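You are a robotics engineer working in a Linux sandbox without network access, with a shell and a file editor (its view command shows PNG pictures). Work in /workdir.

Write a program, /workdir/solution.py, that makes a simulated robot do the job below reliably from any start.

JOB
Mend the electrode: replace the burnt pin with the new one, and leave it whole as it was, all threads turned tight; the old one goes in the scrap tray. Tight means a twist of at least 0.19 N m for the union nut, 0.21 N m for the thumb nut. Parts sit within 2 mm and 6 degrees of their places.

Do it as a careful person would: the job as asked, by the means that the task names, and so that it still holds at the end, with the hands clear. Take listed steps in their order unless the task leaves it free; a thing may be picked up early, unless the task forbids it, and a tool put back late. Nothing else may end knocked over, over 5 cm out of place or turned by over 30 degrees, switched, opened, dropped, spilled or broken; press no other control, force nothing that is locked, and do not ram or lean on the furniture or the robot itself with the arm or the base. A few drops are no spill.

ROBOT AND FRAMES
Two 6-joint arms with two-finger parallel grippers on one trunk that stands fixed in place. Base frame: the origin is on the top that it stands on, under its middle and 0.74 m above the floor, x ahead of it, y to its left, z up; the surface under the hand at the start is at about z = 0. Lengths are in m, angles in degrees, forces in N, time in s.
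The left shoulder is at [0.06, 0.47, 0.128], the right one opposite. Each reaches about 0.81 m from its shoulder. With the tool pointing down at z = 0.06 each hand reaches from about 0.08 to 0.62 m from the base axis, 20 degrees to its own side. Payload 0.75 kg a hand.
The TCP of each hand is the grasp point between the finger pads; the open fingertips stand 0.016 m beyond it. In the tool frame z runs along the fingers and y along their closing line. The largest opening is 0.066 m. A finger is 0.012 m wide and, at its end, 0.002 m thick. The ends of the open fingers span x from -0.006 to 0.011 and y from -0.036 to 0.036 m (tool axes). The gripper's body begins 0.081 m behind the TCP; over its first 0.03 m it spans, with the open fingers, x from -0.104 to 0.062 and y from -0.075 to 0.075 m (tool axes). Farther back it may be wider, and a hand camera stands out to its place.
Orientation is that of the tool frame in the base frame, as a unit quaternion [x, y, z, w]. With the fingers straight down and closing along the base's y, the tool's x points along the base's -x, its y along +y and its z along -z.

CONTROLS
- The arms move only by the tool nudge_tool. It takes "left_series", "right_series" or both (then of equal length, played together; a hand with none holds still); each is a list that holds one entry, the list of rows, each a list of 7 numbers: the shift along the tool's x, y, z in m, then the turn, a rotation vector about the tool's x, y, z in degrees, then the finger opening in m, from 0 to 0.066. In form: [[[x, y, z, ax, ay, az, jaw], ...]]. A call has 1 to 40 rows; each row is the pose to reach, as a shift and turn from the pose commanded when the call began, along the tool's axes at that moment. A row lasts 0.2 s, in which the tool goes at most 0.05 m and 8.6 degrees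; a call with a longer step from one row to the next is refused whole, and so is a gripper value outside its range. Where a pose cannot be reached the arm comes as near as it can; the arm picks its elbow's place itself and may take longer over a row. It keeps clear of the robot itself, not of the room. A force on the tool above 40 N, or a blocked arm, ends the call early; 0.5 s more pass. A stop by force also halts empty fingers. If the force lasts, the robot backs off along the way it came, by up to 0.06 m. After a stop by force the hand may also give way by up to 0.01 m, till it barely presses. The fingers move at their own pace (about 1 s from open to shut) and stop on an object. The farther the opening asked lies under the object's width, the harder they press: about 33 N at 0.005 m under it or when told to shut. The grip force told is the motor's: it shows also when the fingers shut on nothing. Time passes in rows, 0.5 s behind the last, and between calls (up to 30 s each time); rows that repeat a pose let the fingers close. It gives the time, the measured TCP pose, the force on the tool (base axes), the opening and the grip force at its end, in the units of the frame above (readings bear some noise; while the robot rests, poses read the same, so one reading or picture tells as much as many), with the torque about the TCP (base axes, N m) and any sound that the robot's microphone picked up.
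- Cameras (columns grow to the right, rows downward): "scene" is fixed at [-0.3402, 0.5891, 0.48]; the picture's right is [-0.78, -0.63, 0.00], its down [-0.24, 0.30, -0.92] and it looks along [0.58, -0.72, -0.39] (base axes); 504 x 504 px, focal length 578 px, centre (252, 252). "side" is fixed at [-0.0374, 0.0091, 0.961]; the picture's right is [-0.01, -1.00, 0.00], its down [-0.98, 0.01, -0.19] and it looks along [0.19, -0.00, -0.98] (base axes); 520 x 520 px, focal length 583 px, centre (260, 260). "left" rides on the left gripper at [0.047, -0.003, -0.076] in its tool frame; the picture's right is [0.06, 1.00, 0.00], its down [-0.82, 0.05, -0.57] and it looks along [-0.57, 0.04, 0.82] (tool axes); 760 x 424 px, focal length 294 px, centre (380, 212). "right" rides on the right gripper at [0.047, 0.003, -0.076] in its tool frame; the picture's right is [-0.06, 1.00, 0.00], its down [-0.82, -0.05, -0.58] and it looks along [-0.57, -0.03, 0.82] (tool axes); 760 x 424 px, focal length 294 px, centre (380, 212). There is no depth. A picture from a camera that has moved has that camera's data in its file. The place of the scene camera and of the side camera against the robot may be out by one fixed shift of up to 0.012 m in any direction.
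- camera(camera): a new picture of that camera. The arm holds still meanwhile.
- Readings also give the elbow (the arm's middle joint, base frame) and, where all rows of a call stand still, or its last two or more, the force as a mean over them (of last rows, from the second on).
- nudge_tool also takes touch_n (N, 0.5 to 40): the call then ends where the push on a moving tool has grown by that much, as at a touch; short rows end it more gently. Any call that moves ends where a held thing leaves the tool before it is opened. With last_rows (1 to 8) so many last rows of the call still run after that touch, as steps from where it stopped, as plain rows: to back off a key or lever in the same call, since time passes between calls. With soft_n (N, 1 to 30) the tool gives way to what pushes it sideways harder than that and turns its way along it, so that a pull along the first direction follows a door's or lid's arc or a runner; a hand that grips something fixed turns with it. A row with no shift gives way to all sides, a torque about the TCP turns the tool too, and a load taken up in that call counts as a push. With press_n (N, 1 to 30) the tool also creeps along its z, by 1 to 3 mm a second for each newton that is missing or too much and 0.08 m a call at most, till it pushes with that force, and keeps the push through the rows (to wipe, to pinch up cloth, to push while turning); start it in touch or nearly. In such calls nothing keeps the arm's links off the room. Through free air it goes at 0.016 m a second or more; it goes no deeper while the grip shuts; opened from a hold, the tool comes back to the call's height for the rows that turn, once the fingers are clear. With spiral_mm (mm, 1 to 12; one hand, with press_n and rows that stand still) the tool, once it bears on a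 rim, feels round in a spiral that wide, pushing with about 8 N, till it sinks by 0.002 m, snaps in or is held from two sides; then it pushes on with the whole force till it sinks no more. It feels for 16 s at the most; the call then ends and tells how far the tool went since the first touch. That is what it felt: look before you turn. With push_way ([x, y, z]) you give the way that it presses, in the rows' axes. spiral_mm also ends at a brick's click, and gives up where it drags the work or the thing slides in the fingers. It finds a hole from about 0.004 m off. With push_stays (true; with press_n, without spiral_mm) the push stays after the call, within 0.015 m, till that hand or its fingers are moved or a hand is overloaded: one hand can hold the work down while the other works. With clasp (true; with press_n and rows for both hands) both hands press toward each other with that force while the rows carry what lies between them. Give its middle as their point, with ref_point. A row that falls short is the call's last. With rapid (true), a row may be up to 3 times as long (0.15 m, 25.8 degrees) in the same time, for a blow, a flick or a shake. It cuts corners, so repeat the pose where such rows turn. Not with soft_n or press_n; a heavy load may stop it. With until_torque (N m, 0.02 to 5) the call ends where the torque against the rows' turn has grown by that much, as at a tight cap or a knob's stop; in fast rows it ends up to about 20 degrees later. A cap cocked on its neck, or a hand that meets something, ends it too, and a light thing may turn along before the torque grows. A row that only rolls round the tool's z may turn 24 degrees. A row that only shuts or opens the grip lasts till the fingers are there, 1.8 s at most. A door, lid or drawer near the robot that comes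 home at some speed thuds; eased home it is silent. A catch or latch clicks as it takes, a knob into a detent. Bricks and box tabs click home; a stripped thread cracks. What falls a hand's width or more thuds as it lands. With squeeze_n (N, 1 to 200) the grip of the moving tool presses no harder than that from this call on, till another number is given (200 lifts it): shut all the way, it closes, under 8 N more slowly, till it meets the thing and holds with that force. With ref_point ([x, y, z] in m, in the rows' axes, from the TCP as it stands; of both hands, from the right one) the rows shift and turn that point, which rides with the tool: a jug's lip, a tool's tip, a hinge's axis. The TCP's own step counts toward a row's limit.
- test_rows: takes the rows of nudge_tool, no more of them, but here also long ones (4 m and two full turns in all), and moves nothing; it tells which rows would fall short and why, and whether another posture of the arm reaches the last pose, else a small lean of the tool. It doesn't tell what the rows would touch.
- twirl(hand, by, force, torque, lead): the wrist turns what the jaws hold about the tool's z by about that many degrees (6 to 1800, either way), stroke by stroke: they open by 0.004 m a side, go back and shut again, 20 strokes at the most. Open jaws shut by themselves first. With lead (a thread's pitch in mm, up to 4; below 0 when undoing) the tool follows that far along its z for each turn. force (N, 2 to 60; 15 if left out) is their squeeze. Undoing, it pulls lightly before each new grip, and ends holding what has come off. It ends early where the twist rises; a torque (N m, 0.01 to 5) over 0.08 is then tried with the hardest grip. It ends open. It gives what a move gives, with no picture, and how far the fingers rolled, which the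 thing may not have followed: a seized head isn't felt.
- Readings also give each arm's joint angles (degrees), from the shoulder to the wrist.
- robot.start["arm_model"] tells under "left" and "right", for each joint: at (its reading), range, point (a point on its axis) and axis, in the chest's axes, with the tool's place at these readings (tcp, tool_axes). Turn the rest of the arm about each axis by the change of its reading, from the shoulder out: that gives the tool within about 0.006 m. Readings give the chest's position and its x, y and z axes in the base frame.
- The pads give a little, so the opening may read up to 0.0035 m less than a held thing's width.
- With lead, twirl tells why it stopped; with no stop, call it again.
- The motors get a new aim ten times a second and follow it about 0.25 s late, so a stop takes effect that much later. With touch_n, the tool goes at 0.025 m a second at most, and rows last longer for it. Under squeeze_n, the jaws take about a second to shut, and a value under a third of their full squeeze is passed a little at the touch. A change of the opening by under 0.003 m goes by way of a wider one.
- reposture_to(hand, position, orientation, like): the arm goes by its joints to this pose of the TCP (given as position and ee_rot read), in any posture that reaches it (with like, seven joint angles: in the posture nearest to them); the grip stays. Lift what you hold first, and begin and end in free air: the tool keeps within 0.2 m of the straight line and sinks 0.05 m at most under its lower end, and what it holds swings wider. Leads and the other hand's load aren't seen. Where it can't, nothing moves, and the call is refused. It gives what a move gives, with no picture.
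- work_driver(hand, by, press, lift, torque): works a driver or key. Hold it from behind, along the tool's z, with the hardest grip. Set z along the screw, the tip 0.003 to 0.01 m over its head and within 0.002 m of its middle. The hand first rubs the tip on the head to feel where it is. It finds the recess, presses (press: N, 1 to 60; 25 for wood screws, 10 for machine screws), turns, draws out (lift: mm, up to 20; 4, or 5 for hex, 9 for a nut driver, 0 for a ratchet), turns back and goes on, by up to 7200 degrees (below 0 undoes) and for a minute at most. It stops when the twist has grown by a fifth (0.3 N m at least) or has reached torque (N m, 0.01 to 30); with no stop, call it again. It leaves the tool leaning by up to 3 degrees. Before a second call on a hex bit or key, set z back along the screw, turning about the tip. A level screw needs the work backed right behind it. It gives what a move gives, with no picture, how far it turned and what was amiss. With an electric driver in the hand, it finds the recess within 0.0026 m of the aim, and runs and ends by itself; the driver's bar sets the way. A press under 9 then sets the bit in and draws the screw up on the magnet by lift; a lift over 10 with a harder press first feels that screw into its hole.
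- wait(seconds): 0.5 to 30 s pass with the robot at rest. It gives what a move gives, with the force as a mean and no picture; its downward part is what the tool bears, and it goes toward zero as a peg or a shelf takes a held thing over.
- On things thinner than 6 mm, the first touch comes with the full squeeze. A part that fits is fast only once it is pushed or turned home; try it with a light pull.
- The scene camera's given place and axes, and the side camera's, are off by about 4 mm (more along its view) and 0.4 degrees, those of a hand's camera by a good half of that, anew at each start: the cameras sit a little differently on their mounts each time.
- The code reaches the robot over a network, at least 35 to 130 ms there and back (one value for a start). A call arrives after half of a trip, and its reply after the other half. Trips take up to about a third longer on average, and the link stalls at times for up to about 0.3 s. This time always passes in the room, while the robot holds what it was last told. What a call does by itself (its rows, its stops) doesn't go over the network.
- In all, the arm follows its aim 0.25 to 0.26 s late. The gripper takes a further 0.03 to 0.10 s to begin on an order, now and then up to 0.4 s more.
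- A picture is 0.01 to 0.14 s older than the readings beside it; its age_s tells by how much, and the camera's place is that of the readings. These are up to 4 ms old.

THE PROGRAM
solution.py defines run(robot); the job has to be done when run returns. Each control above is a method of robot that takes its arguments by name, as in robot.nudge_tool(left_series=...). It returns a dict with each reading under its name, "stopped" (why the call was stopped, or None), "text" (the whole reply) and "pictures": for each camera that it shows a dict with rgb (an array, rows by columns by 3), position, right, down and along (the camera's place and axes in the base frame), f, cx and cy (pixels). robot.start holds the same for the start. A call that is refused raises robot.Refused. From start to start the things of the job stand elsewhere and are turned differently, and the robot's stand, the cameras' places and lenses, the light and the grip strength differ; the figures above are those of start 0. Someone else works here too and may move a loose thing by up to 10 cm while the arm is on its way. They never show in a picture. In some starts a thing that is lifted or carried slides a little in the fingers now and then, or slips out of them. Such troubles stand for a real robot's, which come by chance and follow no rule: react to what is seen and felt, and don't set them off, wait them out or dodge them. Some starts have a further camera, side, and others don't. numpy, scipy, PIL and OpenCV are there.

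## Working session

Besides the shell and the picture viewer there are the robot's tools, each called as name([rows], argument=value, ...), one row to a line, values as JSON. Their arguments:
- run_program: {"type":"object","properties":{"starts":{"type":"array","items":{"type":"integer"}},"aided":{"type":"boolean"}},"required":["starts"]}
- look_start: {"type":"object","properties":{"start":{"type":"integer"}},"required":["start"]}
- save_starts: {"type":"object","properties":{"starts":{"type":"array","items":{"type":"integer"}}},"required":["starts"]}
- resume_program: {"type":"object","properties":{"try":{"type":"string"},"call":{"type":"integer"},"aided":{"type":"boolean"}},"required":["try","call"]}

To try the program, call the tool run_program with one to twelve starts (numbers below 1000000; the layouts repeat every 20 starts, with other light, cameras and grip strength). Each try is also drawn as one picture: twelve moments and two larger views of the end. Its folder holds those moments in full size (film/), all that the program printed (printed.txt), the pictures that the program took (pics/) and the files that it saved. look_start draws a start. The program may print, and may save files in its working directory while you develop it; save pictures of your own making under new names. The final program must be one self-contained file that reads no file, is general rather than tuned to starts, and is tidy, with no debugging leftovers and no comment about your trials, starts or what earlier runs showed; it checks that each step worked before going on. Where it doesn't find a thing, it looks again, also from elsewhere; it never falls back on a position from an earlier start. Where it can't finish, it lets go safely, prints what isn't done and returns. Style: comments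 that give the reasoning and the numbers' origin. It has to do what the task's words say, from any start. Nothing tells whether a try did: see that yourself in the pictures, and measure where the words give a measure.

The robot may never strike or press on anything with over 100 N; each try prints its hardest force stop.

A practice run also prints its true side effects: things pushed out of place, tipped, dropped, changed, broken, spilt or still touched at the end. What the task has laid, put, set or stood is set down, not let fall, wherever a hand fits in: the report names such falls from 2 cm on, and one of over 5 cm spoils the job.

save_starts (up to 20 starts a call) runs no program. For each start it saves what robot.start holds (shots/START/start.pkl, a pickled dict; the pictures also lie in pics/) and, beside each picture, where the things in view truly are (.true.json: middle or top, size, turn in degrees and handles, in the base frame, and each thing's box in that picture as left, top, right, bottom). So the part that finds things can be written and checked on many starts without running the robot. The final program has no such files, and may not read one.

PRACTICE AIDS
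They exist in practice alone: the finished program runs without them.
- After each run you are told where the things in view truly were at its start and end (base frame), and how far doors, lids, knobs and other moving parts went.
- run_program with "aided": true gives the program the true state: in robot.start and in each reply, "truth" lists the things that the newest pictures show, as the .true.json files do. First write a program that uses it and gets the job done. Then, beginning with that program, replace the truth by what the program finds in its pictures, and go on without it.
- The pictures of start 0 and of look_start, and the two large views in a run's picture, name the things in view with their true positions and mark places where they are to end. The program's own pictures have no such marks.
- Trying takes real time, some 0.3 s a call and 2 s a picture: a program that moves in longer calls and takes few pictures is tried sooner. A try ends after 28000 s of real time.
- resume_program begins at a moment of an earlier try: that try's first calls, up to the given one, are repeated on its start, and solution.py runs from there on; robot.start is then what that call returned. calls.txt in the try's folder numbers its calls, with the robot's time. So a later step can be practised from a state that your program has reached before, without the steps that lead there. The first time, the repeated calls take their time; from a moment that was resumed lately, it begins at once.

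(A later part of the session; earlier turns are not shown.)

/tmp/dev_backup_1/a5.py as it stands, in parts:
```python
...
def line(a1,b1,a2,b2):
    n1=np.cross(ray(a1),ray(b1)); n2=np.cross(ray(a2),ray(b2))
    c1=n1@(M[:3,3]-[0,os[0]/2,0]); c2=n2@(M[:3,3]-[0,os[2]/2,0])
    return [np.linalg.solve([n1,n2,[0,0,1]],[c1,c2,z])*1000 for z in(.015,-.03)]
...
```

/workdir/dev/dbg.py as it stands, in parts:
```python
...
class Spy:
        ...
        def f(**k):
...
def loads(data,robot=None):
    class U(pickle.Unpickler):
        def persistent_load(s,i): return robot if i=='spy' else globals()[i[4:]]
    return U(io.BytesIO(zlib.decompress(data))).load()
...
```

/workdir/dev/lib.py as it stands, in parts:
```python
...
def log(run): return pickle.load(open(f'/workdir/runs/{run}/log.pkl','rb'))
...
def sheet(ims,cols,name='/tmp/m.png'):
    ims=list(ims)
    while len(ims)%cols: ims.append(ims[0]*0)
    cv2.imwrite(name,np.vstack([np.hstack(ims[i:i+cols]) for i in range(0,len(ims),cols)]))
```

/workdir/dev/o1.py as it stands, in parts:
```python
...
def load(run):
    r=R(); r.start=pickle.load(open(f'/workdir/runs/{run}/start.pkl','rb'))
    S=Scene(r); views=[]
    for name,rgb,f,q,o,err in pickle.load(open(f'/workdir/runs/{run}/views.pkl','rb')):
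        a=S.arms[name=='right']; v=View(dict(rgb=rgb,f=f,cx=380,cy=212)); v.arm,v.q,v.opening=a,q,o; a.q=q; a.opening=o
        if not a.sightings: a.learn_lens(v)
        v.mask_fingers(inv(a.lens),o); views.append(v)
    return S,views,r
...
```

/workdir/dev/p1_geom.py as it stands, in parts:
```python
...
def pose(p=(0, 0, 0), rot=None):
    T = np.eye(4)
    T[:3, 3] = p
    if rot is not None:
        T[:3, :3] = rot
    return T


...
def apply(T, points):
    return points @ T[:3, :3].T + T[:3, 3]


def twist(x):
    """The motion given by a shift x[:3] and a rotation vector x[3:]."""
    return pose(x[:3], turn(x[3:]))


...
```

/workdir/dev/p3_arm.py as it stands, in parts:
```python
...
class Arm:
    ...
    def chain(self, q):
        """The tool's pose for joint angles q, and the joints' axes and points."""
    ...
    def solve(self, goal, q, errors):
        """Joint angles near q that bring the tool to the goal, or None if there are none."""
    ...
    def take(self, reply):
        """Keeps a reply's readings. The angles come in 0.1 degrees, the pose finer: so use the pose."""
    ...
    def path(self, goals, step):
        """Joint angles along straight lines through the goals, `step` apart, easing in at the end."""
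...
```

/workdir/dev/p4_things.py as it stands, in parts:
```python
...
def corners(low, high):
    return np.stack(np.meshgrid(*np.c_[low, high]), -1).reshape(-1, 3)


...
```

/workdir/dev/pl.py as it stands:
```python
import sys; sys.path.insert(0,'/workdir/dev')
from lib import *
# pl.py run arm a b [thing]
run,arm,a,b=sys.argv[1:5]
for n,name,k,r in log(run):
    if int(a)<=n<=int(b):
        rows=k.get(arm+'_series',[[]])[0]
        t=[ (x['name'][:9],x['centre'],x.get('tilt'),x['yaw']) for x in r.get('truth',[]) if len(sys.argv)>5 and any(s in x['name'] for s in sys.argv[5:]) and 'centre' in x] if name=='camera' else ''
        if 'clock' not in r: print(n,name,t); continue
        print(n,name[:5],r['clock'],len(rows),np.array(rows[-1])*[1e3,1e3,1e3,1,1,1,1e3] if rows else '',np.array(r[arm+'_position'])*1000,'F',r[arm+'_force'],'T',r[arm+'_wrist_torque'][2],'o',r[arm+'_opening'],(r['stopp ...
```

View /tmp/m.png

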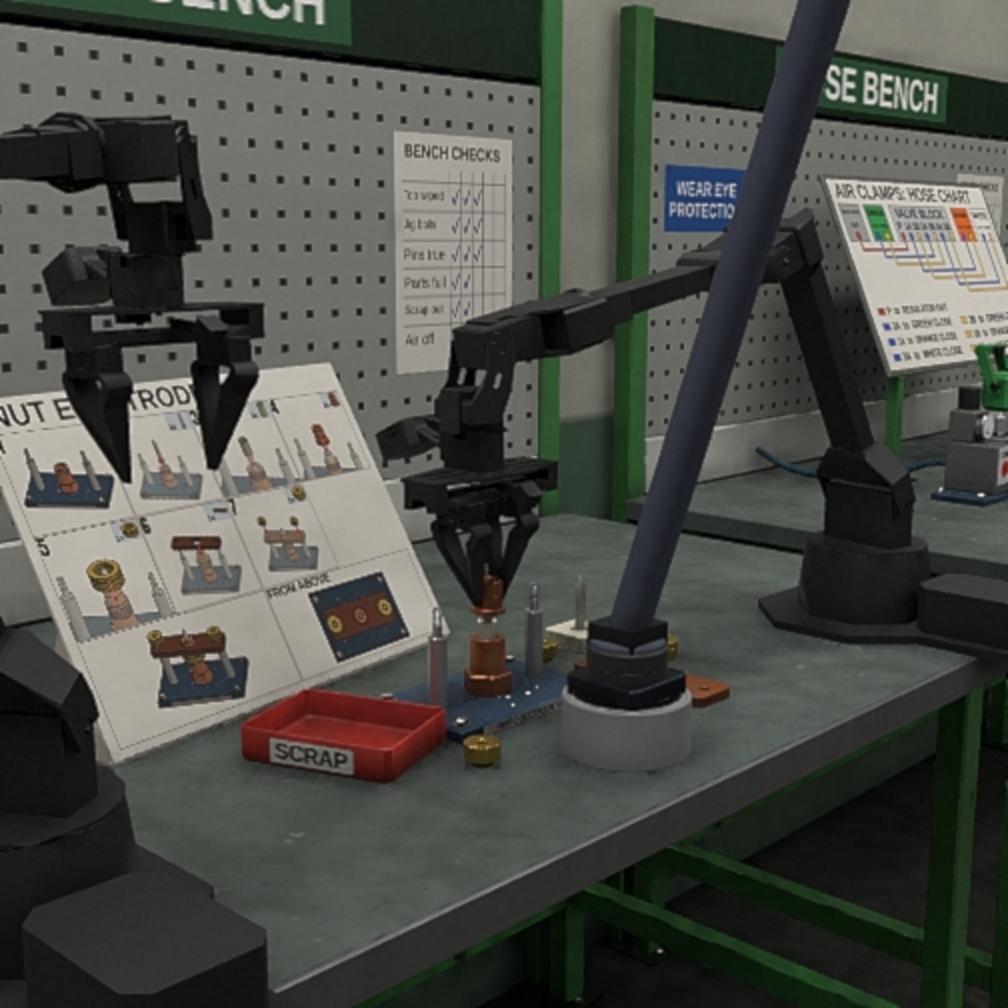

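```bash
cd /workdir; cat > dev/hs.py <<'E'
import sys,json; sys.path.insert(0,'/workdir/dev')
from lib import *
def cam(f):
    j=json.load(open(f[:-4]+'.json')); return cv2.imread(f),j
def proj(j,P):
    d=P-np.array(j['position']); return np.c_[d@j['right'],d@j['down']]/(d@j['along'])[:,None]*j['f']+[j['cx'],j['cy']]
B=np.array([[[-30,-75,-112],[36,75,-81]],[[-104,-25,-160],[-30,25,-95]],[[-35,-28,-200],[35,28,-112]]])*MM
def draw(f,tools,sc=4,half=80):
    im,j=cam(f); out=[]
    im=cv2.resize(np.clip(im*2.0,0,255).astype(np.uint8),None,fx=sc,fy=sc,interpolation=cv2.INTER_CUBIC)
    for T in tools:
        for k,b in enumerate(B):
            c=corners(*b); uv=proj(j,apply(T,c))*sc
            for a in range(8):
                for d in range(a):
                    if (c[a]!=c[d]).sum()==1: cv2.line(im,tuple(uv[a].astype(int).tolist()),tuple(uv[d].astype(int).tolist()),[(0,255,0),(0,0,255),(255,255,0)][k],1)
        tip=proj(j,apply(T,np.array([[0,.033,.016],[0,-.033,.016]])))*sc
        for t in tip: cv2.circle(im,tuple(t.astype(int).tolist()),3,(0,255,255),-1)
    im=np.pad(im,((half*sc,)*2,(half*sc,)*2,(0,0)))
    for T in tools:
        u,v=(proj(j,apply(T,np.array([[-.02,0,-.09]])))[0]*sc).astype(int)+half*sc
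        out.append(im[v-half*sc:v+half*sc,u-half*sc:u+half*sc])
    return out
def tp(p,q): return pose(p,Rotation.from_quat(q).as_matrix())
L=tp([0.3329, 0.1166, 0.2547],[0.003, 1.0, 0.006, -0.004]); R=tp([0.3121, -0.1636, 0.2554],[-0.003, 1.0, -0.006, -0.006])
ims=draw('start0/pics/000_side.png',[L,R],3,100)+draw('start0/pics/000_scene.png',[L],3,100)+draw('runs/016_start14/pics/210_scene.png',[tp([0.1684, 0.301, 0.2466],[0,1,.014,-.015])],3,100)
sheet(ims,2)
E
python3 dev/hs.py
```

```text
(no output)
```

View /tmp/m.png

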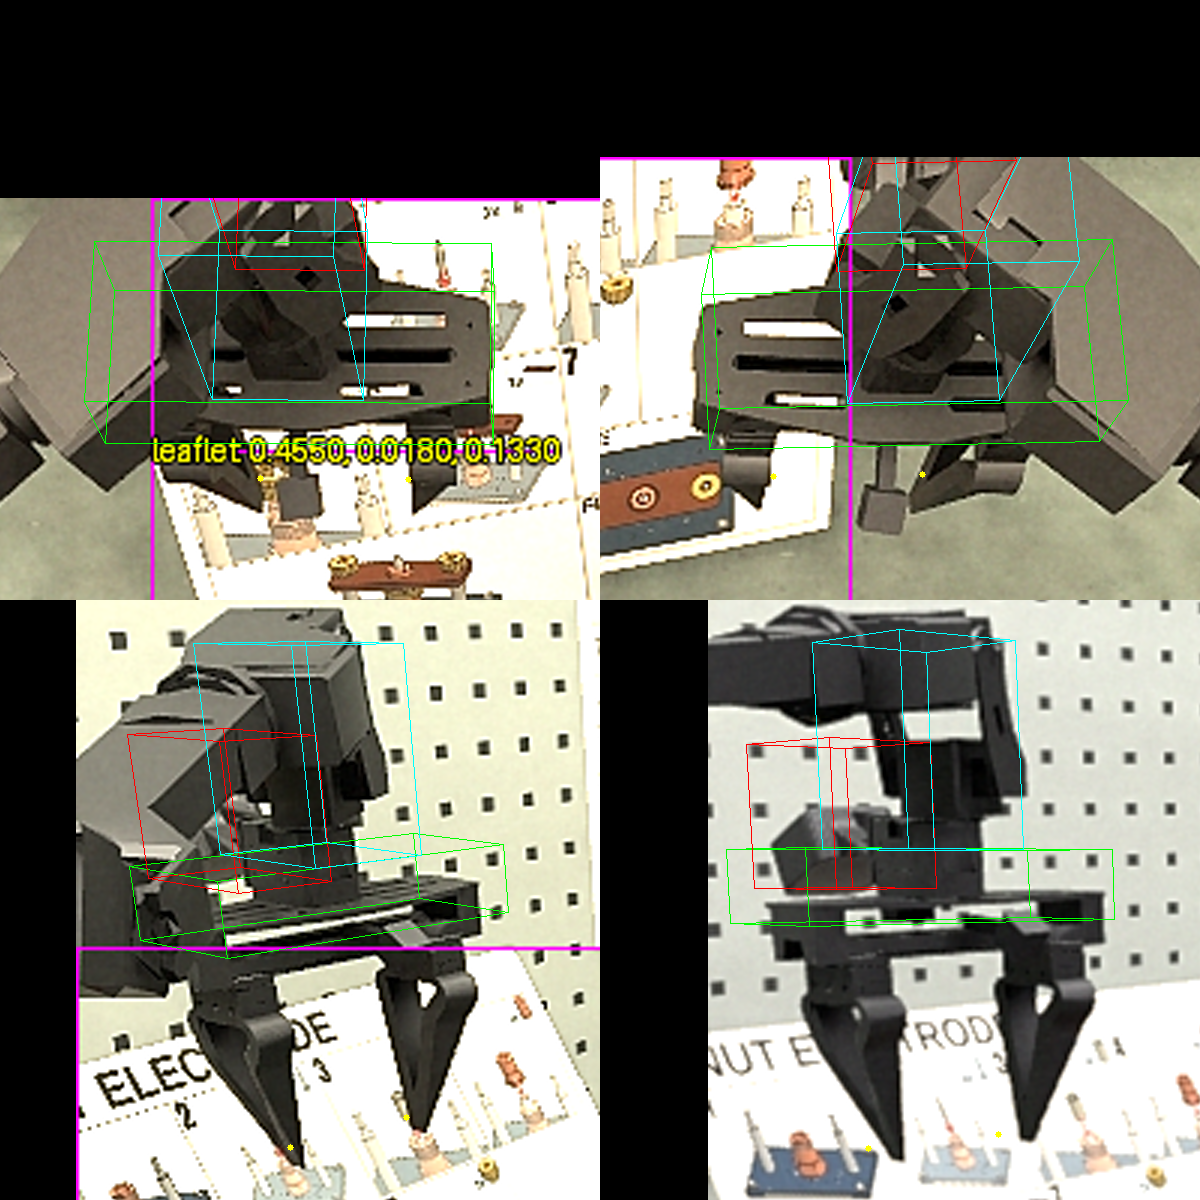

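```bash
cd /workdir/dev; grep -n "" ../runs/013_start2/printed.txt | sed -n '/lay_aside union/,$p' | head -42 | cut -c1-170
```

```text
59:127 315s ===== 3 lay_aside union nut
60:129 320s sight right 0.72 416 [-0.1 -0.3  0.2]
61:129 320s measure True 0.83 188 union nut at [149.9   0.   61.4] tilt 0.3 err [-0.1  0.   0.4] true tilt 0 yaw -90.0 moved [-0.1 -0.   0.4]
62:131 325s stroke [-164.6  165.4]
63:134 332s roll -330.0 did -329.2 T -0.04 o 40.3 tool [150.4   0.9  72.7]
64:136 341s roll -330.0 did -329.1 T -0.07 o 40.3 tool [150.3   0.3  73.9]
65:138 349s roll -330.0 did -328.9 T 0.0 o 40.3 tool [150.6   0.2  75.4]
66:140 355s roll -252.0 did -251.0 T 0.0 o 41.3 tool [150.2  -0.1  76.2]
67:144 362s closed right union nut 41.3 yaw 2 lean 0 belly [ 3.1 -0.  11.2]
68:149 372s roll -324.0 did -323.7 T 0.0 o 40.6 tool [149.6  -0.2  75.9]
69:152 378s closed right union nut 40.6 yaw 1 lean 0 belly [ 2.4  0.  11. ]
70:158 390s roll -324.0 did -323.8 T 0.01 o 40.3 tool [149.9  -0.2  76.2]
71:161 396s closed right union nut 40.6 yaw 1 lean 0 belly [ 2.4  0.  11.2]
72:166 406s roll -324.0 did -323.7 T -0.02 o 41.3 tool [150.5   0.4  77.1]
73:170 414s closed right union nut 41.3 yaw 1 lean 0 belly [ 3.7  0.  11. ]
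74:174 424s hold 0.70 357 belly [ 3.4  0.  10.6] shift [-0.3  0.  -0.5] turn [ 0.2 -0.4  0. ] union nut at [  41.5 -111.2   34.7] tilt 0.8 err [-0.5  0.8  0.7] true tilt 
75:177 430s lower True entry miss [-0.5  0.6] end miss [-0.1 -0.5 -1.1] F [-0.2, -5.1, 1.6]
76:181 436s measure True 0.75 283 union nut at [  40.1 -109.8    9.4] tilt 0.5 err [-0.9  1.2  0.4] true tilt 0 yaw -81.0 moved [ 0.4  0.1 -0.7]
77:checkpoint 181
78:181 436s ===== 4 lay_aside electrode face
79:183 439s sight right 0.77 443 [-0.1  0.1 -0.1]
80:183 439s measure True 0.72 189 electrode face at [150.   -1.2  74.1] tilt 0.5 err [-0.  -0.2  0.1] true tilt 0 yaw -90.0 moved [ 0.  -1.2  0.2]
81:188 448s closed right electrode face 23.3 yaw 0 lean 0 belly [ 2.4  0.  10.8]
82:191 456s hold 0.69 202 belly [ 2.1 -0.  11.5] shift [-0.3 -0.   0.7] turn [ 0.5 -1.4  0. ] electrode face at [ 161.1 -132.1   30.1] tilt 1.5 err [0.1 0.9 0.1] true til
83:193 460s lower True entry miss [0.9 0.1] end miss [ 0.3 -0.5 -0.3] F [-0.6, -4.2, 2.4]
84:197 466s measure True 0.81 227 electrode face at [ 160.5 -133.6   14.2] tilt 0.3 err [0.5 0.4 0.2] true tilt 0 yaw -90.0 moved [-0.1 -0.2 -0. ]
85:checkpoint 197
86:197 466s ===== 5 lay_aside sleeve
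87:199 470s sight right 0.71 506 [ 0.  -0.1  0. ]
88:199 470s measure True 0.66 63 sleeve at [145.4  -0.4  61.6] tilt 0.2 err [ -4.6   3.6 -42.4] true tilt 19 yaw -89.0 moved [-4.5 -0.2 -0.4]
89:the fingers did not close on the sleeve; trying again
90:208 484s sight right 0.73 468 [0.  0.  0.1]
91:208 484s measure True 0.83 66 sleeve at [149.5  -0.5  62. ] tilt 0.1 err [-0.5 -0.5  0. ] true tilt 0 yaw -74.0 moved [ 3.9 -0.3  0.4]
92:211 492s closed right sleeve 14.6 yaw 0 lean 0 belly [ 3.2  0.  18. ]
93:214 499s hold 0.77 89 belly [ 2.1 -0.1 19.2] shift [-1.2 -0.1  1.1] turn [ 0.1  0.  -0. ] sleeve at [ 210.5 -120.1   25.5] tilt 0.1 err [ 0.5 -0.1 -0.5] true tilt 0 ya
94:215 502s lower True entry miss [-0.1 -1.2] end miss [0.7 0.3 0.2] F [-0.8, -1.7, -1.6]
95:219 509s measure True 0.83 119 sleeve at [ 209.  -121.4   11.5] tilt 0.2 err [ 0.  -0.4 -0.5] true tilt 0 yaw -74.0 moved [-0.7  0.3 -0.3]
96:checkpoint 219
97:219 509s ===== 6 scrap burnt pin
98:222 518s measure True 0.88 171 scrap tray at [208.7 263.7  15.2] tilt 0.2 err [-1.3  3.7  1.2] true tilt 0 yaw -87.0 moved [0.1 0.  1.4]
99:224 523s sight left 0.73 503 [-0.1 -0.3  0.1]
100:224 523s measure True 0.79 108 burnt pin at [149.8  -0.1  73. ] tilt 0.2 err [-0.2 -0.1 -0. ] true tilt 0 yaw -91.0 moved [-0.3 -0.1 -0. ]
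```

```bash
cd /workdir/dev; python3 pl.py 013_start2 right 143 147; python3 pl.py 013_start2 right 152 154;python3 pl.py 013_start2 right 170 172;  python3 - <<'E'
import sys; sys.path.insert(0,'/workdir/dev')
from lib import *
for n,name,k,r in log('013_start2'):
    if n in (145,153,171):
        print(np.array(k['right_series'][0])*[1e3,1e3,1e3,1,1,1,1e3])
E
```

```text
143 nudge 360.8 4 [-0.4 -0.5  1.   0.1  0.   0.  48.4] [156.6   0.3  74.7] F [-0.8, -5.2, -1.0] T 0.02 o 0.0482  
144 nudge 361.9 2 [0. 0. 0. 0. 0. 0. 0.] [156.7   0.4  74.7] F [-1.2, -4.7, 0.4] T 0.0 o 0.0413  
145 nudge 363.9 7 [-0.4 -0.  -7.  -0.1 -0.  -0.   0. ] [156.3  -0.2  76.6] F [0.3, -0.1, -2.7] T -0.04 o 0.0413  
146 nudge 365.2 4 [ 0.2  0.1  6.  -0.   0.  -0.   0. ] [156.6   0.3  75.2] F [-0.7, -0.6, -0.5] T -0.02 o 0.0413  
147 nudge 367.0 5 [ 0.   0.  -0.   0.   0.  85.5 48.4] [156.7   0.3  75.4] F [0.6, 2.0, 0.1] T 0.03 o 0.0482  
152 nudge 378.4 2 [0. 0. 0. 0. 0. 0. 0.] [156.    0.1  74.6] F [-0.4, -4.7, -0.9] T 0.02 o 0.0406  
153 nudge 380.4 7 [ 0.  -0.4 -7.  -0.1 -0.1  0.1  0. ] [156.2  -0.1  76.4] F [-0.7, 0.6, -3.2] T 0.0 o 0.0406  
154 nudge 381.8 4 [ 0.2  0.1  6.  -0.   0.  -0.   0. ] [156.4  -0.1  74.6] F [1.0, 1.2, 0.2] T 0.0 o 0.0406  
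170 nudge 414.0 2 [0. 0. 0. 0. 0. 0. 0.] [157.3   0.1  74.6] F [-1.5, -8.5, -0.2] T 0.0 o 0.0413  
171 nudge 415.8 6 [-0.6 -0.4 -6.5 -0.  -0.1  0.   0. ] [157.   -0.3  78.1] F [1.8, 10.2, 0.0] T 0.01 o 0.0413  
172 nudge 419.2 14 [ -1.5  -1.4 -49.3   0.4   0.1   0.3   0. ] [156.9  -0.8 122.7] F [1.1, 3.2, -4.2] T 0.01 o 0.0413  
[[ -0.7   0.9  -9.5  -0.6  -0.2  -0.    0. ]
 [ -0.8   0.8 -11.5  -0.6  -0.2  -0.    0. ]
 [ -0.8   0.8 -12.2  -0.6  -0.2   0.    0. ]
 [ -0.8   0.8 -12.5  -0.6  -0.2   0.    0. ]
 [ -0.8   0.8 -12.5  -0.6  -0.2   0.    0. ]
 [ -0.8   0.8 -12.5  -0.6  -0.2   0.    0. ]
 [ -0.4  -0.   -7.   -0.1  -0.   -0.    0. ]]
[[ -0.4   0.5  -9.6  -0.6  -0.3   0.1   0. ]
 [ -0.4   0.4 -11.6  -0.6  -0.3   0.1   0. ]
 [ -0.5   0.4 -12.3  -0.6  -0.3   0.1   0. ]
 [ -0.5   0.4 -12.6  -0.6  -0.3   0.1   0. ]
 [ -0.5   0.4 -12.6  -0.6  -0.3   0.1   0. ]
 [ -0.5   0.4 -12.6  -0.6  -0.3   0.1   0. ]
 [  0.   -0.4  -7.   -0.1  -0.1   0.1   0. ]]
[[ -1.    0.6 -10.   -0.6  -0.2   0.1   0. ]
 [ -1.    0.5 -11.5  -0.6  -0.2   0.1   0. ]
 [ -1.    0.5 -12.1  -0.6  -0.2   0.1   0. ]
 [ -1.    0.5 -12.1  -0.6  -0.2   0.1   0. ]
 [ -1.    0.5 -12.1  -0.6  -0.2   0.1   0. ]
 [ -0.6  -0.4  -6.5  -0.   -0.1   0.    0. ]]
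```

```bash
cd /workdir/dev; cat > lag.py <<'E'
import sys; sys.path.insert(0,'/workdir/dev')
from lib import *
np.set_printoptions(precision=2,suppress=True,linewidth=200)
run,ck,b,name=sys.argv[1],int(sys.argv[2]),int(sys.argv[3]),sys.argv[4]
job=loads(open(f'/workdir/runs/{run}/ck_{ck}.pkl','rb').read())[0]
arm=[a for a in job.arms if a.name==name][0]
print('slack',arm.slack/DEG)
cmd=arm.command.copy(); Z=np.zeros(20)
for n,nm,k,r in log(run):
    if ck<n<=b and name+'_series' in k:
        rows=np.array(k[name+'_series'][0]); T0=arm.chain(cmd)[0]; qs=[]; q=cmd
        for x in rows:
            q=arm.solve(T0@twist(np.r_[x[:3],x[3:6]*DEG]),q,Z); qs.append(q)
        q0=arm.q; arm.take(r); cmd=qs[-1]
        print(n,'dq',((arm.q-q0)/DEG)[:5],'lead-q',((qs[-2]-arm.q)/DEG)[:5],'cmd-q',((cmd-arm.q)/DEG)[:5],'F',r[name+'_force'],'jaw',round(rows[-1][6]*1000),'STOP' if r['stopped'] else '')
        if r['stopped']: cmd=arm.q.copy()
E
python3 lag.py 013_start14 154 163 right; python3 lag.py 013_start2 181 219 right
```

```text
slack [0.09 0.55 0.37 0.1  0.15 0.13]
155 dq [  5.06  32.76 -59.04   0.15  26.7 ] lead-q [ 0.31  0.08  0.02 -0.15 -0.42] cmd-q [ 0.22 -0.47  0.39 -0.15 -0.56] F [-3.0, -13.4, -4.8] jaw 66 
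157 dq [ 0.16  1.47  6.3  -0.19 -8.27] lead-q [ 0.24  0.08  0.55 -0.06 -0.4 ] cmd-q [ 0.14 -0.47  0.19  0.05 -0.26] F [0.1, 4.3, -0.1] jaw 38 
158 dq [ 0.04 -0.01 -0.11 -0.04 -0.24] lead-q [ 0.2  -1.01 -0.06  0.19  0.12] cmd-q [ 0.1  -0.46  0.3   0.09 -0.02] F [0.2, 0.9, -1.1] jaw 38 
159 dq [-0.02 -0.02  0.14  0.16  0.27] lead-q [ 0.12 -0.98  0.56  0.02 -0.15] cmd-q [ 0.12 -0.44  0.18 -0.08 -0.29] F [-0.6, -1.8, -0.4] jaw 38 
160 dq [ 0.01 -0.01 -0.   -0.12 -0.01] lead-q [ 0.11 -0.43  0.18  0.04 -0.28] cmd-q [ 0.11 -0.43  0.18  0.04 -0.28] F [-1.1, -7.2, 0.7] jaw 0 
161 dq [-0.03 -1.49 -6.47  0.02  8.66] lead-q [ 0.15 -1.58 -0.16 -0.07 -0.13] cmd-q [ 0.15 -1.03  0.2  -0.07 -0.27] F [0.2, -0.5, -4.5] jaw 0 
162 dq [-12.77   1.11  16.29  -0.1  -18.29] lead-q [-0.22  0.13  0.61 -0.1  -0.31] cmd-q [-0.13 -0.42  0.25  0.   -0.17] F [-1.9, -1.8, -2.0] jaw 0 
slack [0.13 0.54 0.27 0.11 0.19 0.18]
182 dq [-13.91  17.88 -40.71   0.47  23.02] lead-q [ 0.14  0.45 -0.01 -0.29 -0.08] cmd-q [ 0.28 -0.09  0.25 -0.4  -0.27] F [1.2, 5.4, 2.2] jaw 66 
184 dq [ 0.3   1.7   6.04 -0.47 -7.47] lead-q [ 0.23  0.42  0.56 -0.26 -0.74] cmd-q [ 0.1  -0.13  0.3  -0.15 -0.56] F [-1.0, -8.9, -3.2] jaw 38 
185 dq [ 0.04 -0.02 -0.    0.05 -0.19] lead-q [-0.07 -0.64  0.57 -0.1  -0.56] cmd-q [ 0.06 -0.1   0.3  -0.21 -0.37] F [0.5, 1.8, 0.3] jaw 38 
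186 dq [-0.02 -0.01  0.05  0.02 -0.16] lead-q [-0.05 -0.64  0.53 -0.24 -0.52] cmd-q [ 0.08 -0.1   0.26 -0.24 -0.32] F [-1.5, -8.2, -2.1] jaw 38 
187 dq [ 0.    0.01 -0.03 -0.12 -0.01] lead-q [-0.06 -0.64  0.55 -0.22 -0.52] cmd-q [ 0.07 -0.1   0.28 -0.12 -0.33] F [1.1, 4.4, 0.8] jaw 38 
188 dq [ 0.02  0.06 -0.15 -0.05  0.32] lead-q [ 0.05 -0.16  0.43 -0.07 -0.65] cmd-q [ 0.05 -0.16  0.43 -0.07 -0.65] F [-1.8, -10.2, -0.6] jaw 0 
189 dq [ 0.01 -1.53 -6.43  0.05  8.54] lead-q [ 0.34 -1.2  -0.22 -0.2   0.06] cmd-q [ 0.2  -0.66  0.04 -0.2  -0.13] F [2.0, 8.0, -1.7] jaw 0 
190 dq [ -5.85 -16.49  43.92  -0.11 -28.36] lead-q [-0.12  0.61  0.56 -0.27 -0.42] cmd-q [ 0.02  0.07  0.3  -0.17 -0.23] F [0.5, 1.6, -1.2] jaw 0 
192 dq [-0.87  0.25  0.59  1.9  -0.57] lead-q [-0.15  0.76  0.36 -0.2  -0.33] cmd-q [-0.02  0.22  0.1  -0.3  -0.14] F [0.6, -0.4, -1.6] jaw 0 
193 dq [-0.09  1.53  0.56  0.12 -2.05] lead-q [-0.11  0.89  0.59 -0.54 -0.68] cmd-q [ 0.03  0.35  0.32 -0.44 -0.49] F [-0.6, -4.2, 2.4] jaw 0 
194 dq [ 0.03 -0.05  0.13  0.01 -0.43] lead-q [-0.01  0.4   0.2  -0.45 -0.05] cmd-q [-0.01  0.4   0.2  -0.45 -0.05] F [0.9, 2.0, 1.3] jaw 38 
195 dq [-0.02 -4.15 -2.85 -0.05  7.21] lead-q [ 0.08 -0.6  -0.21 -0.4   0.11] cmd-q [ 0.07 -0.06  0.05 -0.3  -0.08] F [2.5, 5.4, -1.9] jaw 38 
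196 dq [ 0.58 -0.47 -0.39 -1.61  1.12] lead-q [ 0.33 -0.52 -0.25 -0.5  -0.01] cmd-q [ 0.2   0.03  0.02 -0.4  -0.2 ] F [0.2, 1.5, -1.2] jaw 66 
198 dq [  6.34  19.48 -40.58  -0.37  21.01] lead-q [ 0.09  0.37  0.65 -0.2  -0.58] cmd-q [-0.04 -0.18  0.38 -0.09 -0.39] F [-0.3, -0.1, -0.1] jaw 66 
200 dq [ 0.31 -0.1   0.8   0.14 -0.77] lead-q [ 0.19 -0.95  0.48 -0.03 -0.18] cmd-q [ 0.06 -0.41  0.21 -0.13  0.02] F [1.2, 13.4, 2.0] jaw 30 
201 dq [-0.09  1.75  4.78  0.08 -6.61] lead-q [-0.03  0.37  0.92 -0.08 -0.82] cmd-q [ 0.11 -0.18  0.65 -0.19 -0.62] F [-1.9, -6.3, -1.0] jaw 30 
202 dq [ 0.01 -0.07  0.17  0.05 -0.33] lead-q [ 0.23  0.44  0.75 -0.24 -0.49] cmd-q [ 0.1  -0.12  0.48 -0.24 -0.29] F [0.2, 1.0, -1.1] jaw 30 
203 dq [ 0.02  0.01  0.18 -0.05  0.03] lead-q [ 0.21  0.43  0.69 -0.29 -0.59] cmd-q [ 0.07 -0.13  0.42 -0.18 -0.39] F [-0.7, -9.1, -2.1] jaw 30 
204 dq [ 0.01 -0.02 -0.01  0.    0.03] lead-q [ 0.06 -0.11  0.44 -0.19 -0.42] cmd-q [ 0.06 -0.11  0.44 -0.19 -0.42] F [-1.4, -8.4, 0.4] jaw 0 
205 dq [-0.   -0.01 -0.01  0.    0.02] lead-q [ 0.06 -0.11  0.45 -0.19 -0.44] cmd-q [ 0.06 -0.11  0.45 -0.19 -0.44] F [-1.5, -7.8, -2.1] jaw 19 
206 dq [ 0.02 -1.66 -4.45  0.12  6.36] lead-q [ 0.07 -1.05 -0.11 -0.29  0.21] cmd-q [ 0.06 -0.49  0.17 -0.29  0.02] F [2.6, 14.3, 1.6] jaw 19 
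207 dq [ 0.01 -0.02 -0.94 -0.04  1.18] lead-q [ 0.07 -1.12  0.28 -0.37 -0.34] cmd-q [ 0.07 -0.56  0.55 -0.26 -0.53] F [0.9, 6.8, -0.6] jaw 66 
209 dq [-0.51 -0.    0.12 -0.05 -0.49] lead-q [-0.02 -0.89  0.76 -0.31 -0.61] cmd-q [ 0.12 -0.33  0.49 -0.21 -0.42] F [0.3, -1.4, -2.1] jaw 30 
210 dq [ 0.07  1.91  4.78 -0.15 -6.83] lead-q [ 0.17  0.37  0.97 -0.19 -0.82] cmd-q [ 0.04 -0.19  0.7  -0.09 -0.64] F [-0.2, 2.3, -0.1] jaw 30 
211 dq [0. 0. 0. 0. 0.] lead-q [ 0.04 -0.19  0.7  -0.09 -0.64] cmd-q [ 0.04 -0.19  0.7  -0.09 -0.64] F [0.5, 1.6, -0.9] jaw 0 
212 dq [-0.01 -1.97 -7.88  0.09 10.33] lead-q [ 0.27 -1.37  0.2  -0.27 -0.12] cmd-q [ 0.14 -0.81  0.47 -0.27 -0.31] F [2.8, 16.6, 1.4] jaw 0 
213 dq [-12.4  -12.07  37.84   0.05 -26.25] lead-q [-0.27 -0.94  0.65 -0.4  -0.43] cmd-q [-0.14 -0.39  0.37 -0.3  -0.25] F [3.9, 9.6, -1.2] jaw 0 
215 dq [-0.07  1.05  1.5   0.17 -2.71] lead-q [-0.16  0.53  0.5  -0.59 -0.55] cmd-q [-0.03 -0.03  0.23 -0.48 -0.37] F [-0.8, -1.7, -1.6] jaw 0 
216 dq [-0.03  0.   -0.03  0.17 -0.28] lead-q [ 0.01 -0.04  0.26 -0.65 -0.08] cmd-q [ 0.01 -0.04  0.26 -0.65 -0.08] F [1.6, 3.2, -1.3] jaw 30 
217 dq [-0.15 -4.03 -2.71  0.54  6.78] lead-q [ 0.1  -0.78 -0.25 -0.71  0.11] cmd-q [ 0.1  -0.21  0.02 -0.72 -0.08] F [-0.5, -0.6, -1.4] jaw 30 
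218 dq [ 0.04 -0.79 -0.03 -0.49  1.06] lead-q [ 0.21 -0.51  0.06 -0.67 -0.25] cmd-q [ 0.08  0.06  0.33 -0.57 -0.43] F [-0.1, 1.1, 0.8] jaw 66 
```

```bash
cd /workdir/dev; cat > lag2.py <<'E'
import sys; sys.path.insert(0,'/workdir/dev')
from lib import *
import matplotlib; matplotlib.use('Agg'); import matplotlib.pyplot as plt
np.set_printoptions(precision=2,suppress=True,linewidth=200)
fig,ax=plt.subplots(4,6,figsize=(18,11))
for ri,run in enumerate(['013_start14','013_start2','013_start9','013_start1']):
    job=loads(open(sorted(glob.glob(f'/workdir/runs/{run}/ck_*.pkl'))[0],'rb').read())[0]
    D=[]
    for arm in job.arms:
        name=arm.name; cmd=None; Z=np.zeros(20); prev=None
        for n,nm,k,r in log(run):
            if name+'_series' not in k: continue
            rows=np.array(k[name+'_series'][0]); q0=arm.q
            arm.take(r)
            if cmd is not None:
                T0=arm.chain(cmd)[0]; q=cmd
                for x in rows:
                    q=arm.solve(T0@twist(np.r_[x[:3],x[3:6]*DEG]),q,Z)
                    if q is None: break
                cmd=q
            T,axes,pts=arm.chain(arm.q); F=np.array(r[name+'_force']); M=np.array(r[name+'_wrist_torque'])
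            tau=axes@M+(np.cross(axes,T[:3,3]-pts)@F)
            if r['stopped'] or cmd is None or np.abs(cmd-arm.q).max()>0.2: cmd=arm.q.copy(); prev=None; continue
            cur=((cmd-arm.q)/DEG,tau)
            if prev is not None and np.abs(arm.q-q0)[:5].max()<12*DEG: D.append(np.r_[cur[0]-prev[0],cur[1]-prev[1]])
            prev=cur
    D=np.array(D)
    for j in range(6):
        x,y=D[:,j],D[:,6+j]; kk=x@y/(x@x); ax[ri,j].plot(x,y,'.'); ax[ri,j].set_title(f'{run} j{j} k={kk:.3f} res {np.std(y-kk*x)/abs(kk):.3f}deg')
plt.tight_layout(); plt.savefig('/tmp/m.png',dpi=70)
E
python3 lag2.py
```

```text
Traceback (most recent call last):
  File "/workdir/dev/lag2.py", line 3, in <module>
    import matplotlib; matplotlib.use('Agg'); import matplotlib.pyplot as plt
    ^^^^^^^^^^^^^^^^^
ModuleNotFoundError: No module named 'matplotlib'
```

View /tmp/m.png

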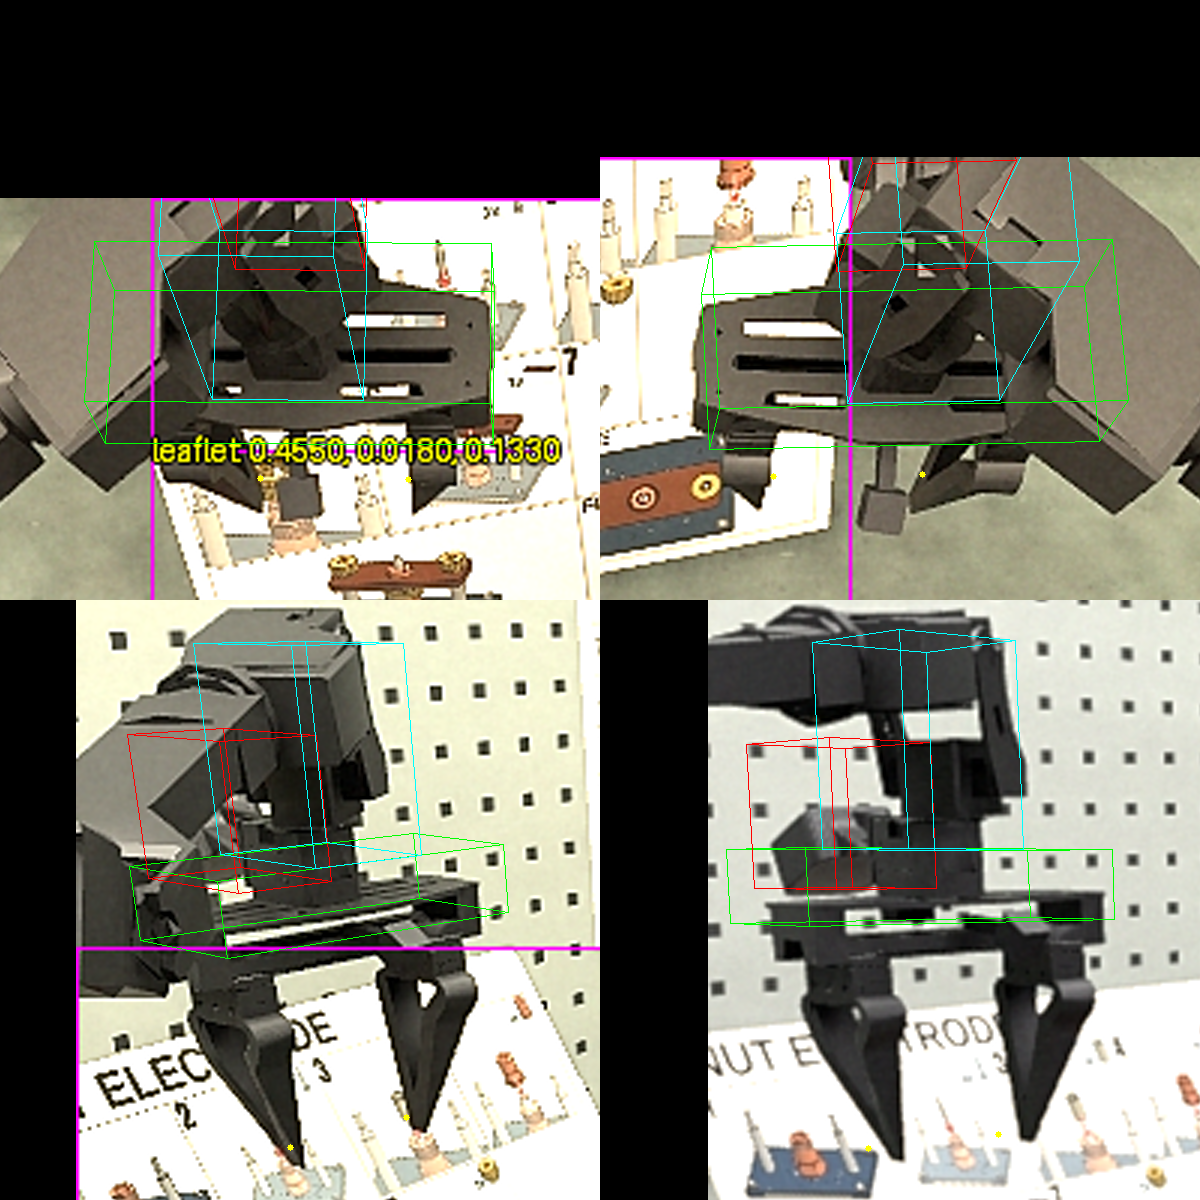

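```bash
cd /workdir/dev; python3 - <<'E'
s=open('lag2.py').read()
s=s.replace("import matplotlib; matplotlib.use('Agg'); import matplotlib.pyplot as plt\n","").replace("fig,ax=plt.subplots(4,6,figsize=(18,11))\n","").replace("plt.tight_layout(); plt.savefig('/tmp/m.png',dpi=70)\n","")
s=s.replace("ax[ri,j].plot(x,y,'.'); ax[ri,j].set_title(f'{run} j{j} k={kk:.3f} res {np.std(y-kk*x)/abs(kk):.3f}deg')","print(f'{run} j{j} n={len(x)} sx={x.std():.3f} sy={y.std():.3f} k={kk:.3f} corr {np.corrcoef(x,y)[0,1]:.2f} res {np.std(y-kk*x)/abs(kk):.3f}deg')")
open('lag2.py','w').write(s)
E
python3 lag2.py
```

```text
013_start14 j0 n=119 sx=0.073 sy=0.365 k=-0.302 corr -0.06 res 1.204deg
013_start14 j1 n=119 sx=0.193 sy=1.051 k=-1.150 corr -0.21 res 0.894deg
013_start14 j2 n=119 sx=0.197 sy=2.255 k=-5.383 corr -0.47 res 0.369deg
013_start14 j3 n=119 sx=0.124 sy=0.171 k=-0.178 corr -0.13 res 0.951deg
013_start14 j4 n=119 sx=0.193 sy=1.162 k=-1.283 corr -0.21 res 0.885deg
013_start14 j5 n=119 sx=0.543 sy=0.044 k=-0.029 corr -0.36 res 1.406deg
013_start2 j0 n=231 sx=0.081 sy=0.358 k=-0.310 corr -0.07 res 1.152deg
013_start2 j1 n=231 sx=0.219 sy=0.962 k=-1.129 corr -0.26 res 0.824deg
013_start2 j2 n=231 sx=0.154 sy=2.238 k=-1.935 corr -0.13 res 1.146deg
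013_start2 j3 n=231 sx=0.134 sy=0.171 k=-0.056 corr -0.04 res 3.069deg
013_start2 j4 n=231 sx=0.200 sy=1.192 k=-2.518 corr -0.42 res 0.429deg
013_start2 j5 n=231 sx=0.480 sy=0.042 k=-0.006 corr -0.07 res 7.371deg
013_start9 j0 n=252 sx=0.075 sy=0.380 k=0.279 corr 0.05 res 1.360deg
013_start9 j1 n=252 sx=0.208 sy=1.093 k=-1.684 corr -0.32 res 0.615deg
013_start9 j2 n=252 sx=0.213 sy=2.140 k=-1.745 corr -0.17 res 1.208deg
013_start9 j3 n=252 sx=0.138 sy=0.185 k=-0.141 corr -0.10 res 1.305deg
013_start9 j4 n=252 sx=0.204 sy=1.086 k=-2.225 corr -0.42 res 0.443deg
013_start9 j5 n=252 sx=0.505 sy=0.062 k=-0.061 corr -0.50 res 0.881deg
013_start1 j0 n=137 sx=0.090 sy=0.337 k=-0.328 corr -0.09 res 1.022deg
013_start1 j1 n=137 sx=0.212 sy=0.938 k=-1.314 corr -0.29 res 0.683deg
013_start1 j2 n=137 sx=0.215 sy=1.936 k=-2.490 corr -0.27 res 0.748deg
013_start1 j3 n=137 sx=0.156 sy=0.200 k=-0.315 corr -0.25 res 0.614deg
013_start1 j4 n=137 sx=0.251 sy=1.003 k=-1.054 corr -0.26 res 0.918deg
013_start1 j5 n=137 sx=0.560 sy=0.050 k=-0.023 corr -0.25 res 2.133deg
```

```bash
cd /workdir/dev; cat > lag3.py <<'E'
import sys; sys.path.insert(0,'/workdir/dev')
from lib import *
np.set_printoptions(precision=2,suppress=True,linewidth=200)
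for ri,run in enumerate(['013_start14','013_start2','013_start9','013_start1']):
    job=loads(open(sorted(glob.glob(f'/workdir/runs/{run}/ck_*.pkl'))[0],'rb').read())[0]
    A=[];Y=[]
    for arm in job.arms:
        name=arm.name; cmd=None; Z=np.zeros(20); prev=None
        for n,nm,k,r in log(run):
            if name+'_series' not in k: continue
            rows=np.array(k[name+'_series'][0]); q0=arm.q
            arm.take(r)
            if cmd is not None:
                T0=arm.chain(cmd)[0]; q=cmd
                for x in rows:
                    q=arm.solve(T0@twist(np.r_[x[:3],x[3:6]*DEG]),q,Z)
                    if q is None: break
                cmd=q
            T,axes,pts=arm.chain(arm.q); W=np.r_[r[name+'_force'],r[name+'_wrist_torque']]
            JT=np.c_[np.cross(axes,T[:3,3]-pts),axes]
            if r['stopped'] or cmd is None or np.abs(cmd-arm.q).max()>0.2: cmd=arm.q.copy(); prev=None; continue
            cur=((cmd-arm.q)/DEG,W)
            if prev is not None and np.abs(arm.q-q0)[:5].max()<12*DEG and rows[-1][6]>0: A.append(np.linalg.inv(JT)*(cur[0]-prev[0])); Y.append(cur[1]-prev[1])
            prev=cur
    A=np.array(A);Y=np.array(Y)
    for sl in (slice(0,3),slice(3,6)):
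        a=A[:,sl].reshape(-1,6); y=Y[:,sl].ravel(); k=np.linalg.lstsq(a,y,rcond=None)[0]
        print(run,len(A),'k',k,'sd',Y[:,sl].std(0),'res',(y-a@k).reshape(-1,3).std(0))
E
python3 lag3.py
```

```text
013_start14 68 k [-0.28 -1.78 -3.87  4.45  3.47 -0.04] sd [1.71 7.52 2.96] res [1.44 5.71 2.57]
013_start14 68 k [ 0.89  0.31 -0.48 -0.22  0.08  0.01] sd [0.36 0.16 0.04] res [0.35 0.15 0.04]
013_start2 139 k [-0.06 -3.2  -2.43 24.4   3.92 -0.04] sd [1.67 6.84 2.4 ] res [1.54 6.08 2.56]
013_start2 139 k [-0.12  0.23 -0.85 -0.02  0.49  0.04] sd [0.35 0.13 0.04] res [0.33 0.12 0.05]
013_start9 160 k [-0.6  -1.86 -1.3  26.07  2.62  0.12] sd [1.83 6.03 2.6 ] res [1.76 5.48 2.66]
013_start9 160 k [ 0.04  0.15 -0.28 -0.05  0.14  0.03] sd [0.34 0.15 0.06] res [0.34 0.15 0.07]
013_start1 94 k [-0.87 -1.71 -1.4  47.23  1.51 -0.04] sd [0.99 5.91 2.19] res [1.   5.47 2.2 ]
013_start1 94 k [-0.21 -0.    0.   -0.1  -0.14  0.01] sd [0.3  0.12 0.05] res [0.3  0.12 0.05]
```

```bash
cd /workdir/dev; cat > lag4.py <<'E'
import sys; sys.path.insert(0,'/workdir/dev')
from lib import *
np.set_printoptions(precision=3,suppress=True,linewidth=200)
S=[]
for ri,run in enumerate(['013_start14','013_start2','013_start9','013_start1']):
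    job=loads(open(sorted(glob.glob(f'/workdir/runs/{run}/ck_*.pkl'))[0],'rb').read())[0]
    for arm in job.arms:
        name=arm.name; cmd=None; Z=np.zeros(20); seq=[]
        for n,nm,k,r in log(run):
            if name+'_series' not in k: continue
            rows=np.array(k[name+'_series'][0]); q0=arm.q
            arm.take(r); qs=[]
            if cmd is not None:
                T0=arm.chain(cmd)[0]; q=cmd
                for x in rows:
                    q=arm.solve(T0@twist(np.r_[x[:3],x[3:6]*DEG]),q,Z)
                    if q is None: break
                    qs.append(q)
                cmd=q
            if r['stopped'] or cmd is None or np.abs(cmd-arm.q).max()>0.2: cmd=arm.q.copy(); seq.append(None); continue
            ismove=len(rows)>3 and np.abs(rows[-2]-rows[-3]).max()<1e-9 and np.abs(rows[-1]-rows[-2]).max()>1e-6
            _,axes,pts=arm.chain(arm.q)
            seq.append(dict(q0=q0/DEG,q=arm.q/DEG,qs=np.array(qs)/DEG,move=ismove,touch='touch_n' in k,held=rows[-1][6]==0,J=np.cross(axes,arm.chain(arm.q)[0][:3,3]-pts).T*DEG*1000,lever=np.linalg.norm((pts[4]-pts[1])[:2])))
        S.append(seq)
pickle.dump(S,open('/tmp/S.pkl','wb'))
E
python3 lag4.py; cat > lag5.py <<'E'
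import pickle,numpy as np
np.set_printoptions(precision=3,suppress=True,linewidth=200)
S=pickle.load(open('/tmp/S.pkl','rb')); SL=np.array([0.2,0.8,0.6,0.25,0.28,0.25])
def ev(qb=0.03,qd=0.003,qs=0.0,r=0.06,cens=False,held=False,touch=False,rbig=0,show=False,SL=SL):
    E=[];X=[];out=[]
    for seq in S:
        b=np.zeros(6); s=SL.copy(); Pm=np.array([np.diag([x/2,x/4])**2 for x in SL])
        for d in seq:
            if d is None: b[:]=0; Pm[:,0,0]+=s**2; continue
            if not d['move']: continue
            lead,mid=d['qs'][-2],d['qs'][-1]; way=np.sign(np.where(np.abs(lead-mid)>0.02,lead-mid,0))
            p=d['q0'].copy()
            for c in d['qs']: p=np.clip(p,c+b-s,c+b+s)
            e=d['q']-p; dq=np.abs(d['q']-d['q0'])
            if not d['held'] or not d['touch']: E.append(e); X.append(np.r_[d['J']@e,dq[:5].max()])
            Pm[:,0,0]+=qb**2+(qd*dq)**2; Pm[:,1,1]+=(qs*SL)**2
            if d['touch'] and not(touch and not d['held']): continue
            if d['held'] and not held and dq[2]<8 and d['q'][2]<d['q0'][2]: continue
            for j in np.nonzero(way)[0]:
                inn=d['q'][j]-(lead[j]+b[j]-way[j]*s[j]); moved=dq[j]>0.05
                if not moved and not(cens and inn*way[j]<0): continue
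                h=np.array([1,-way[j]]); g=Pm[j]@h/(h@Pm[j]@h+r**2+(rbig*SL[j])**2)
                b[j]+=g[0]*inn; s[j]=np.clip(s[j]+g[1]*inn,.4*SL[j],2*SL[j]); Pm[j]-=np.outer(g,h@Pm[j])
        out.append(s)
    E=np.array(E);X=np.array(X); sm=X[:,3]<12
    if show: print(np.array(out))
    return np.sqrt((E**2).mean(0)),np.sqrt((X[sm,:3]**2).mean(0)),np.sqrt((X[~sm,:3]**2).mean(0))
if __name__=='__main__':
    for k in [dict(show=1),dict(cens=1),dict(held=1),dict(touch=1),dict(cens=1,held=1,touch=1),dict(cens=1,held=1,touch=1,qs=.03,show=1),dict(cens=1,held=1,touch=1,qs=.08),dict(cens=1,held=1,touch=1,qs=.03,r=.03),dict(cens=1,held=1,touch=1,qs=.03,r=.03,rbig=.15),dict(cens=1,held=1,touch=1,qs=.03,qb=.01),dict(cens=1,held=1,touch=1,qs=.03,qb=.06),dict(cens=1,held=1,touch=1,qs=.03,qd=.008),dict(cens=1,held=1,touch=1,qs=.03,qd=.001,qb=.01,rbig=.15,r=.03)]:
        print(k,*ev(**k))
E
python3 lag5.py
```

```text
[[0.138 0.412 0.33  0.136 0.376 0.239]
 [0.11  0.538 0.357 0.102 0.148 0.146]
 [0.165 0.46  0.377 0.113 0.259 0.167]
 [0.081 0.605 0.296 0.1   0.209 0.158]
 [0.091 0.512 0.241 0.104 0.2   0.146]
 [0.103 0.622 0.298 0.1   0.164 0.102]
 [0.152 0.555 0.304 0.108 0.219 0.1  ]
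 [0.106 0.57  0.24  0.1   0.328 0.116]]
{'show': 1} [0.127 0.334 0.277 0.161 0.242 0.242] [0.691 0.96  2.115] [1.339 1.351 2.041]
{'cens': 1} [0.126 0.317 0.275 0.159 0.242 0.241] [0.671 0.938 1.923] [1.324 1.352 1.945]
{'held': 1} [0.126 0.33  0.273 0.16  0.233 0.241] [0.684 0.96  1.88 ] [1.35  1.359 2.207]
{'touch': 1} [0.127 0.318 0.273 0.158 0.241 0.239] [0.673 0.931 1.941] [1.343 1.348 2.036]
{'cens': 1, 'held': 1, 'touch': 1} [0.125 0.31  0.268 0.157 0.232 0.238] [0.653 0.915 1.62 ] [1.333 1.346 2.14 ]
[[0.14  0.475 0.449 0.149 0.353 0.241]
 [0.124 0.619 0.401 0.1   0.147 0.158]
 [0.148 0.505 0.423 0.149 0.249 0.225]
 [0.084 0.596 0.366 0.1   0.266 0.126]
 [0.08  0.53  0.334 0.1   0.194 0.19 ]
 [0.098 0.614 0.448 0.1   0.188 0.1  ]
 [0.169 0.714 0.257 0.111 0.232 0.119]
 [0.105 0.363 0.24  0.1   0.347 0.123]]
{'cens': 1, 'held': 1, 'touch': 1, 'qs': 0.03, 'show': 1} [0.126 0.308 0.272 0.157 0.233 0.238] [0.662 0.917 1.603] [1.299 1.35  2.103]
{'cens': 1, 'held': 1, 'touch': 1, 'qs': 0.08} [0.127 0.314 0.283 0.157 0.237 0.239] [0.689 0.993 1.788] [1.273 1.431 2.06 ]
{'cens': 1, 'held': 1, 'touch': 1, 'qs': 0.03, 'r': 0.03} [0.128 0.31  0.275 0.161 0.243 0.244] [0.652 0.918 1.644] [1.356 1.379 2.093]
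{'cens': 1, 'held': 1, 'touch': 1, 'qs': 0.03, 'r': 0.03, 'rbig': 0.15} [0.127 0.308 0.272 0.158 0.235 0.24 ] [0.654 0.926 1.627] [1.306 1.332 2.013]
{'cens': 1, 'held': 1, 'touch': 1, 'qs': 0.03, 'qb': 0.01} [0.131 0.309 0.279 0.155 0.231 0.238] [0.743 0.997 1.655] [1.229 1.377 2.074]
{'cens': 1, 'held': 1, 'touch': 1, 'qs': 0.03, 'qb': 0.06} [0.127 0.313 0.271 0.161 0.241 0.242] [0.644 0.882 1.604] [1.356 1.386 2.211]
{'cens': 1, 'held': 1, 'touch': 1, 'qs': 0.03, 'qd': 0.008} [0.128 0.309 0.277 0.157 0.237 0.241] [0.656 0.932 1.525] [1.326 1.375 2.198]
{'cens': 1, 'held': 1, 'touch': 1, 'qs': 0.03, 'qd': 0.001, 'qb': 0.01, 'rbig': 0.15, 'r': 0.03} [0.13  0.316 0.281 0.155 0.231 0.232] [0.725 1.002 1.661] [1.216 1.39  1.91 ]
```

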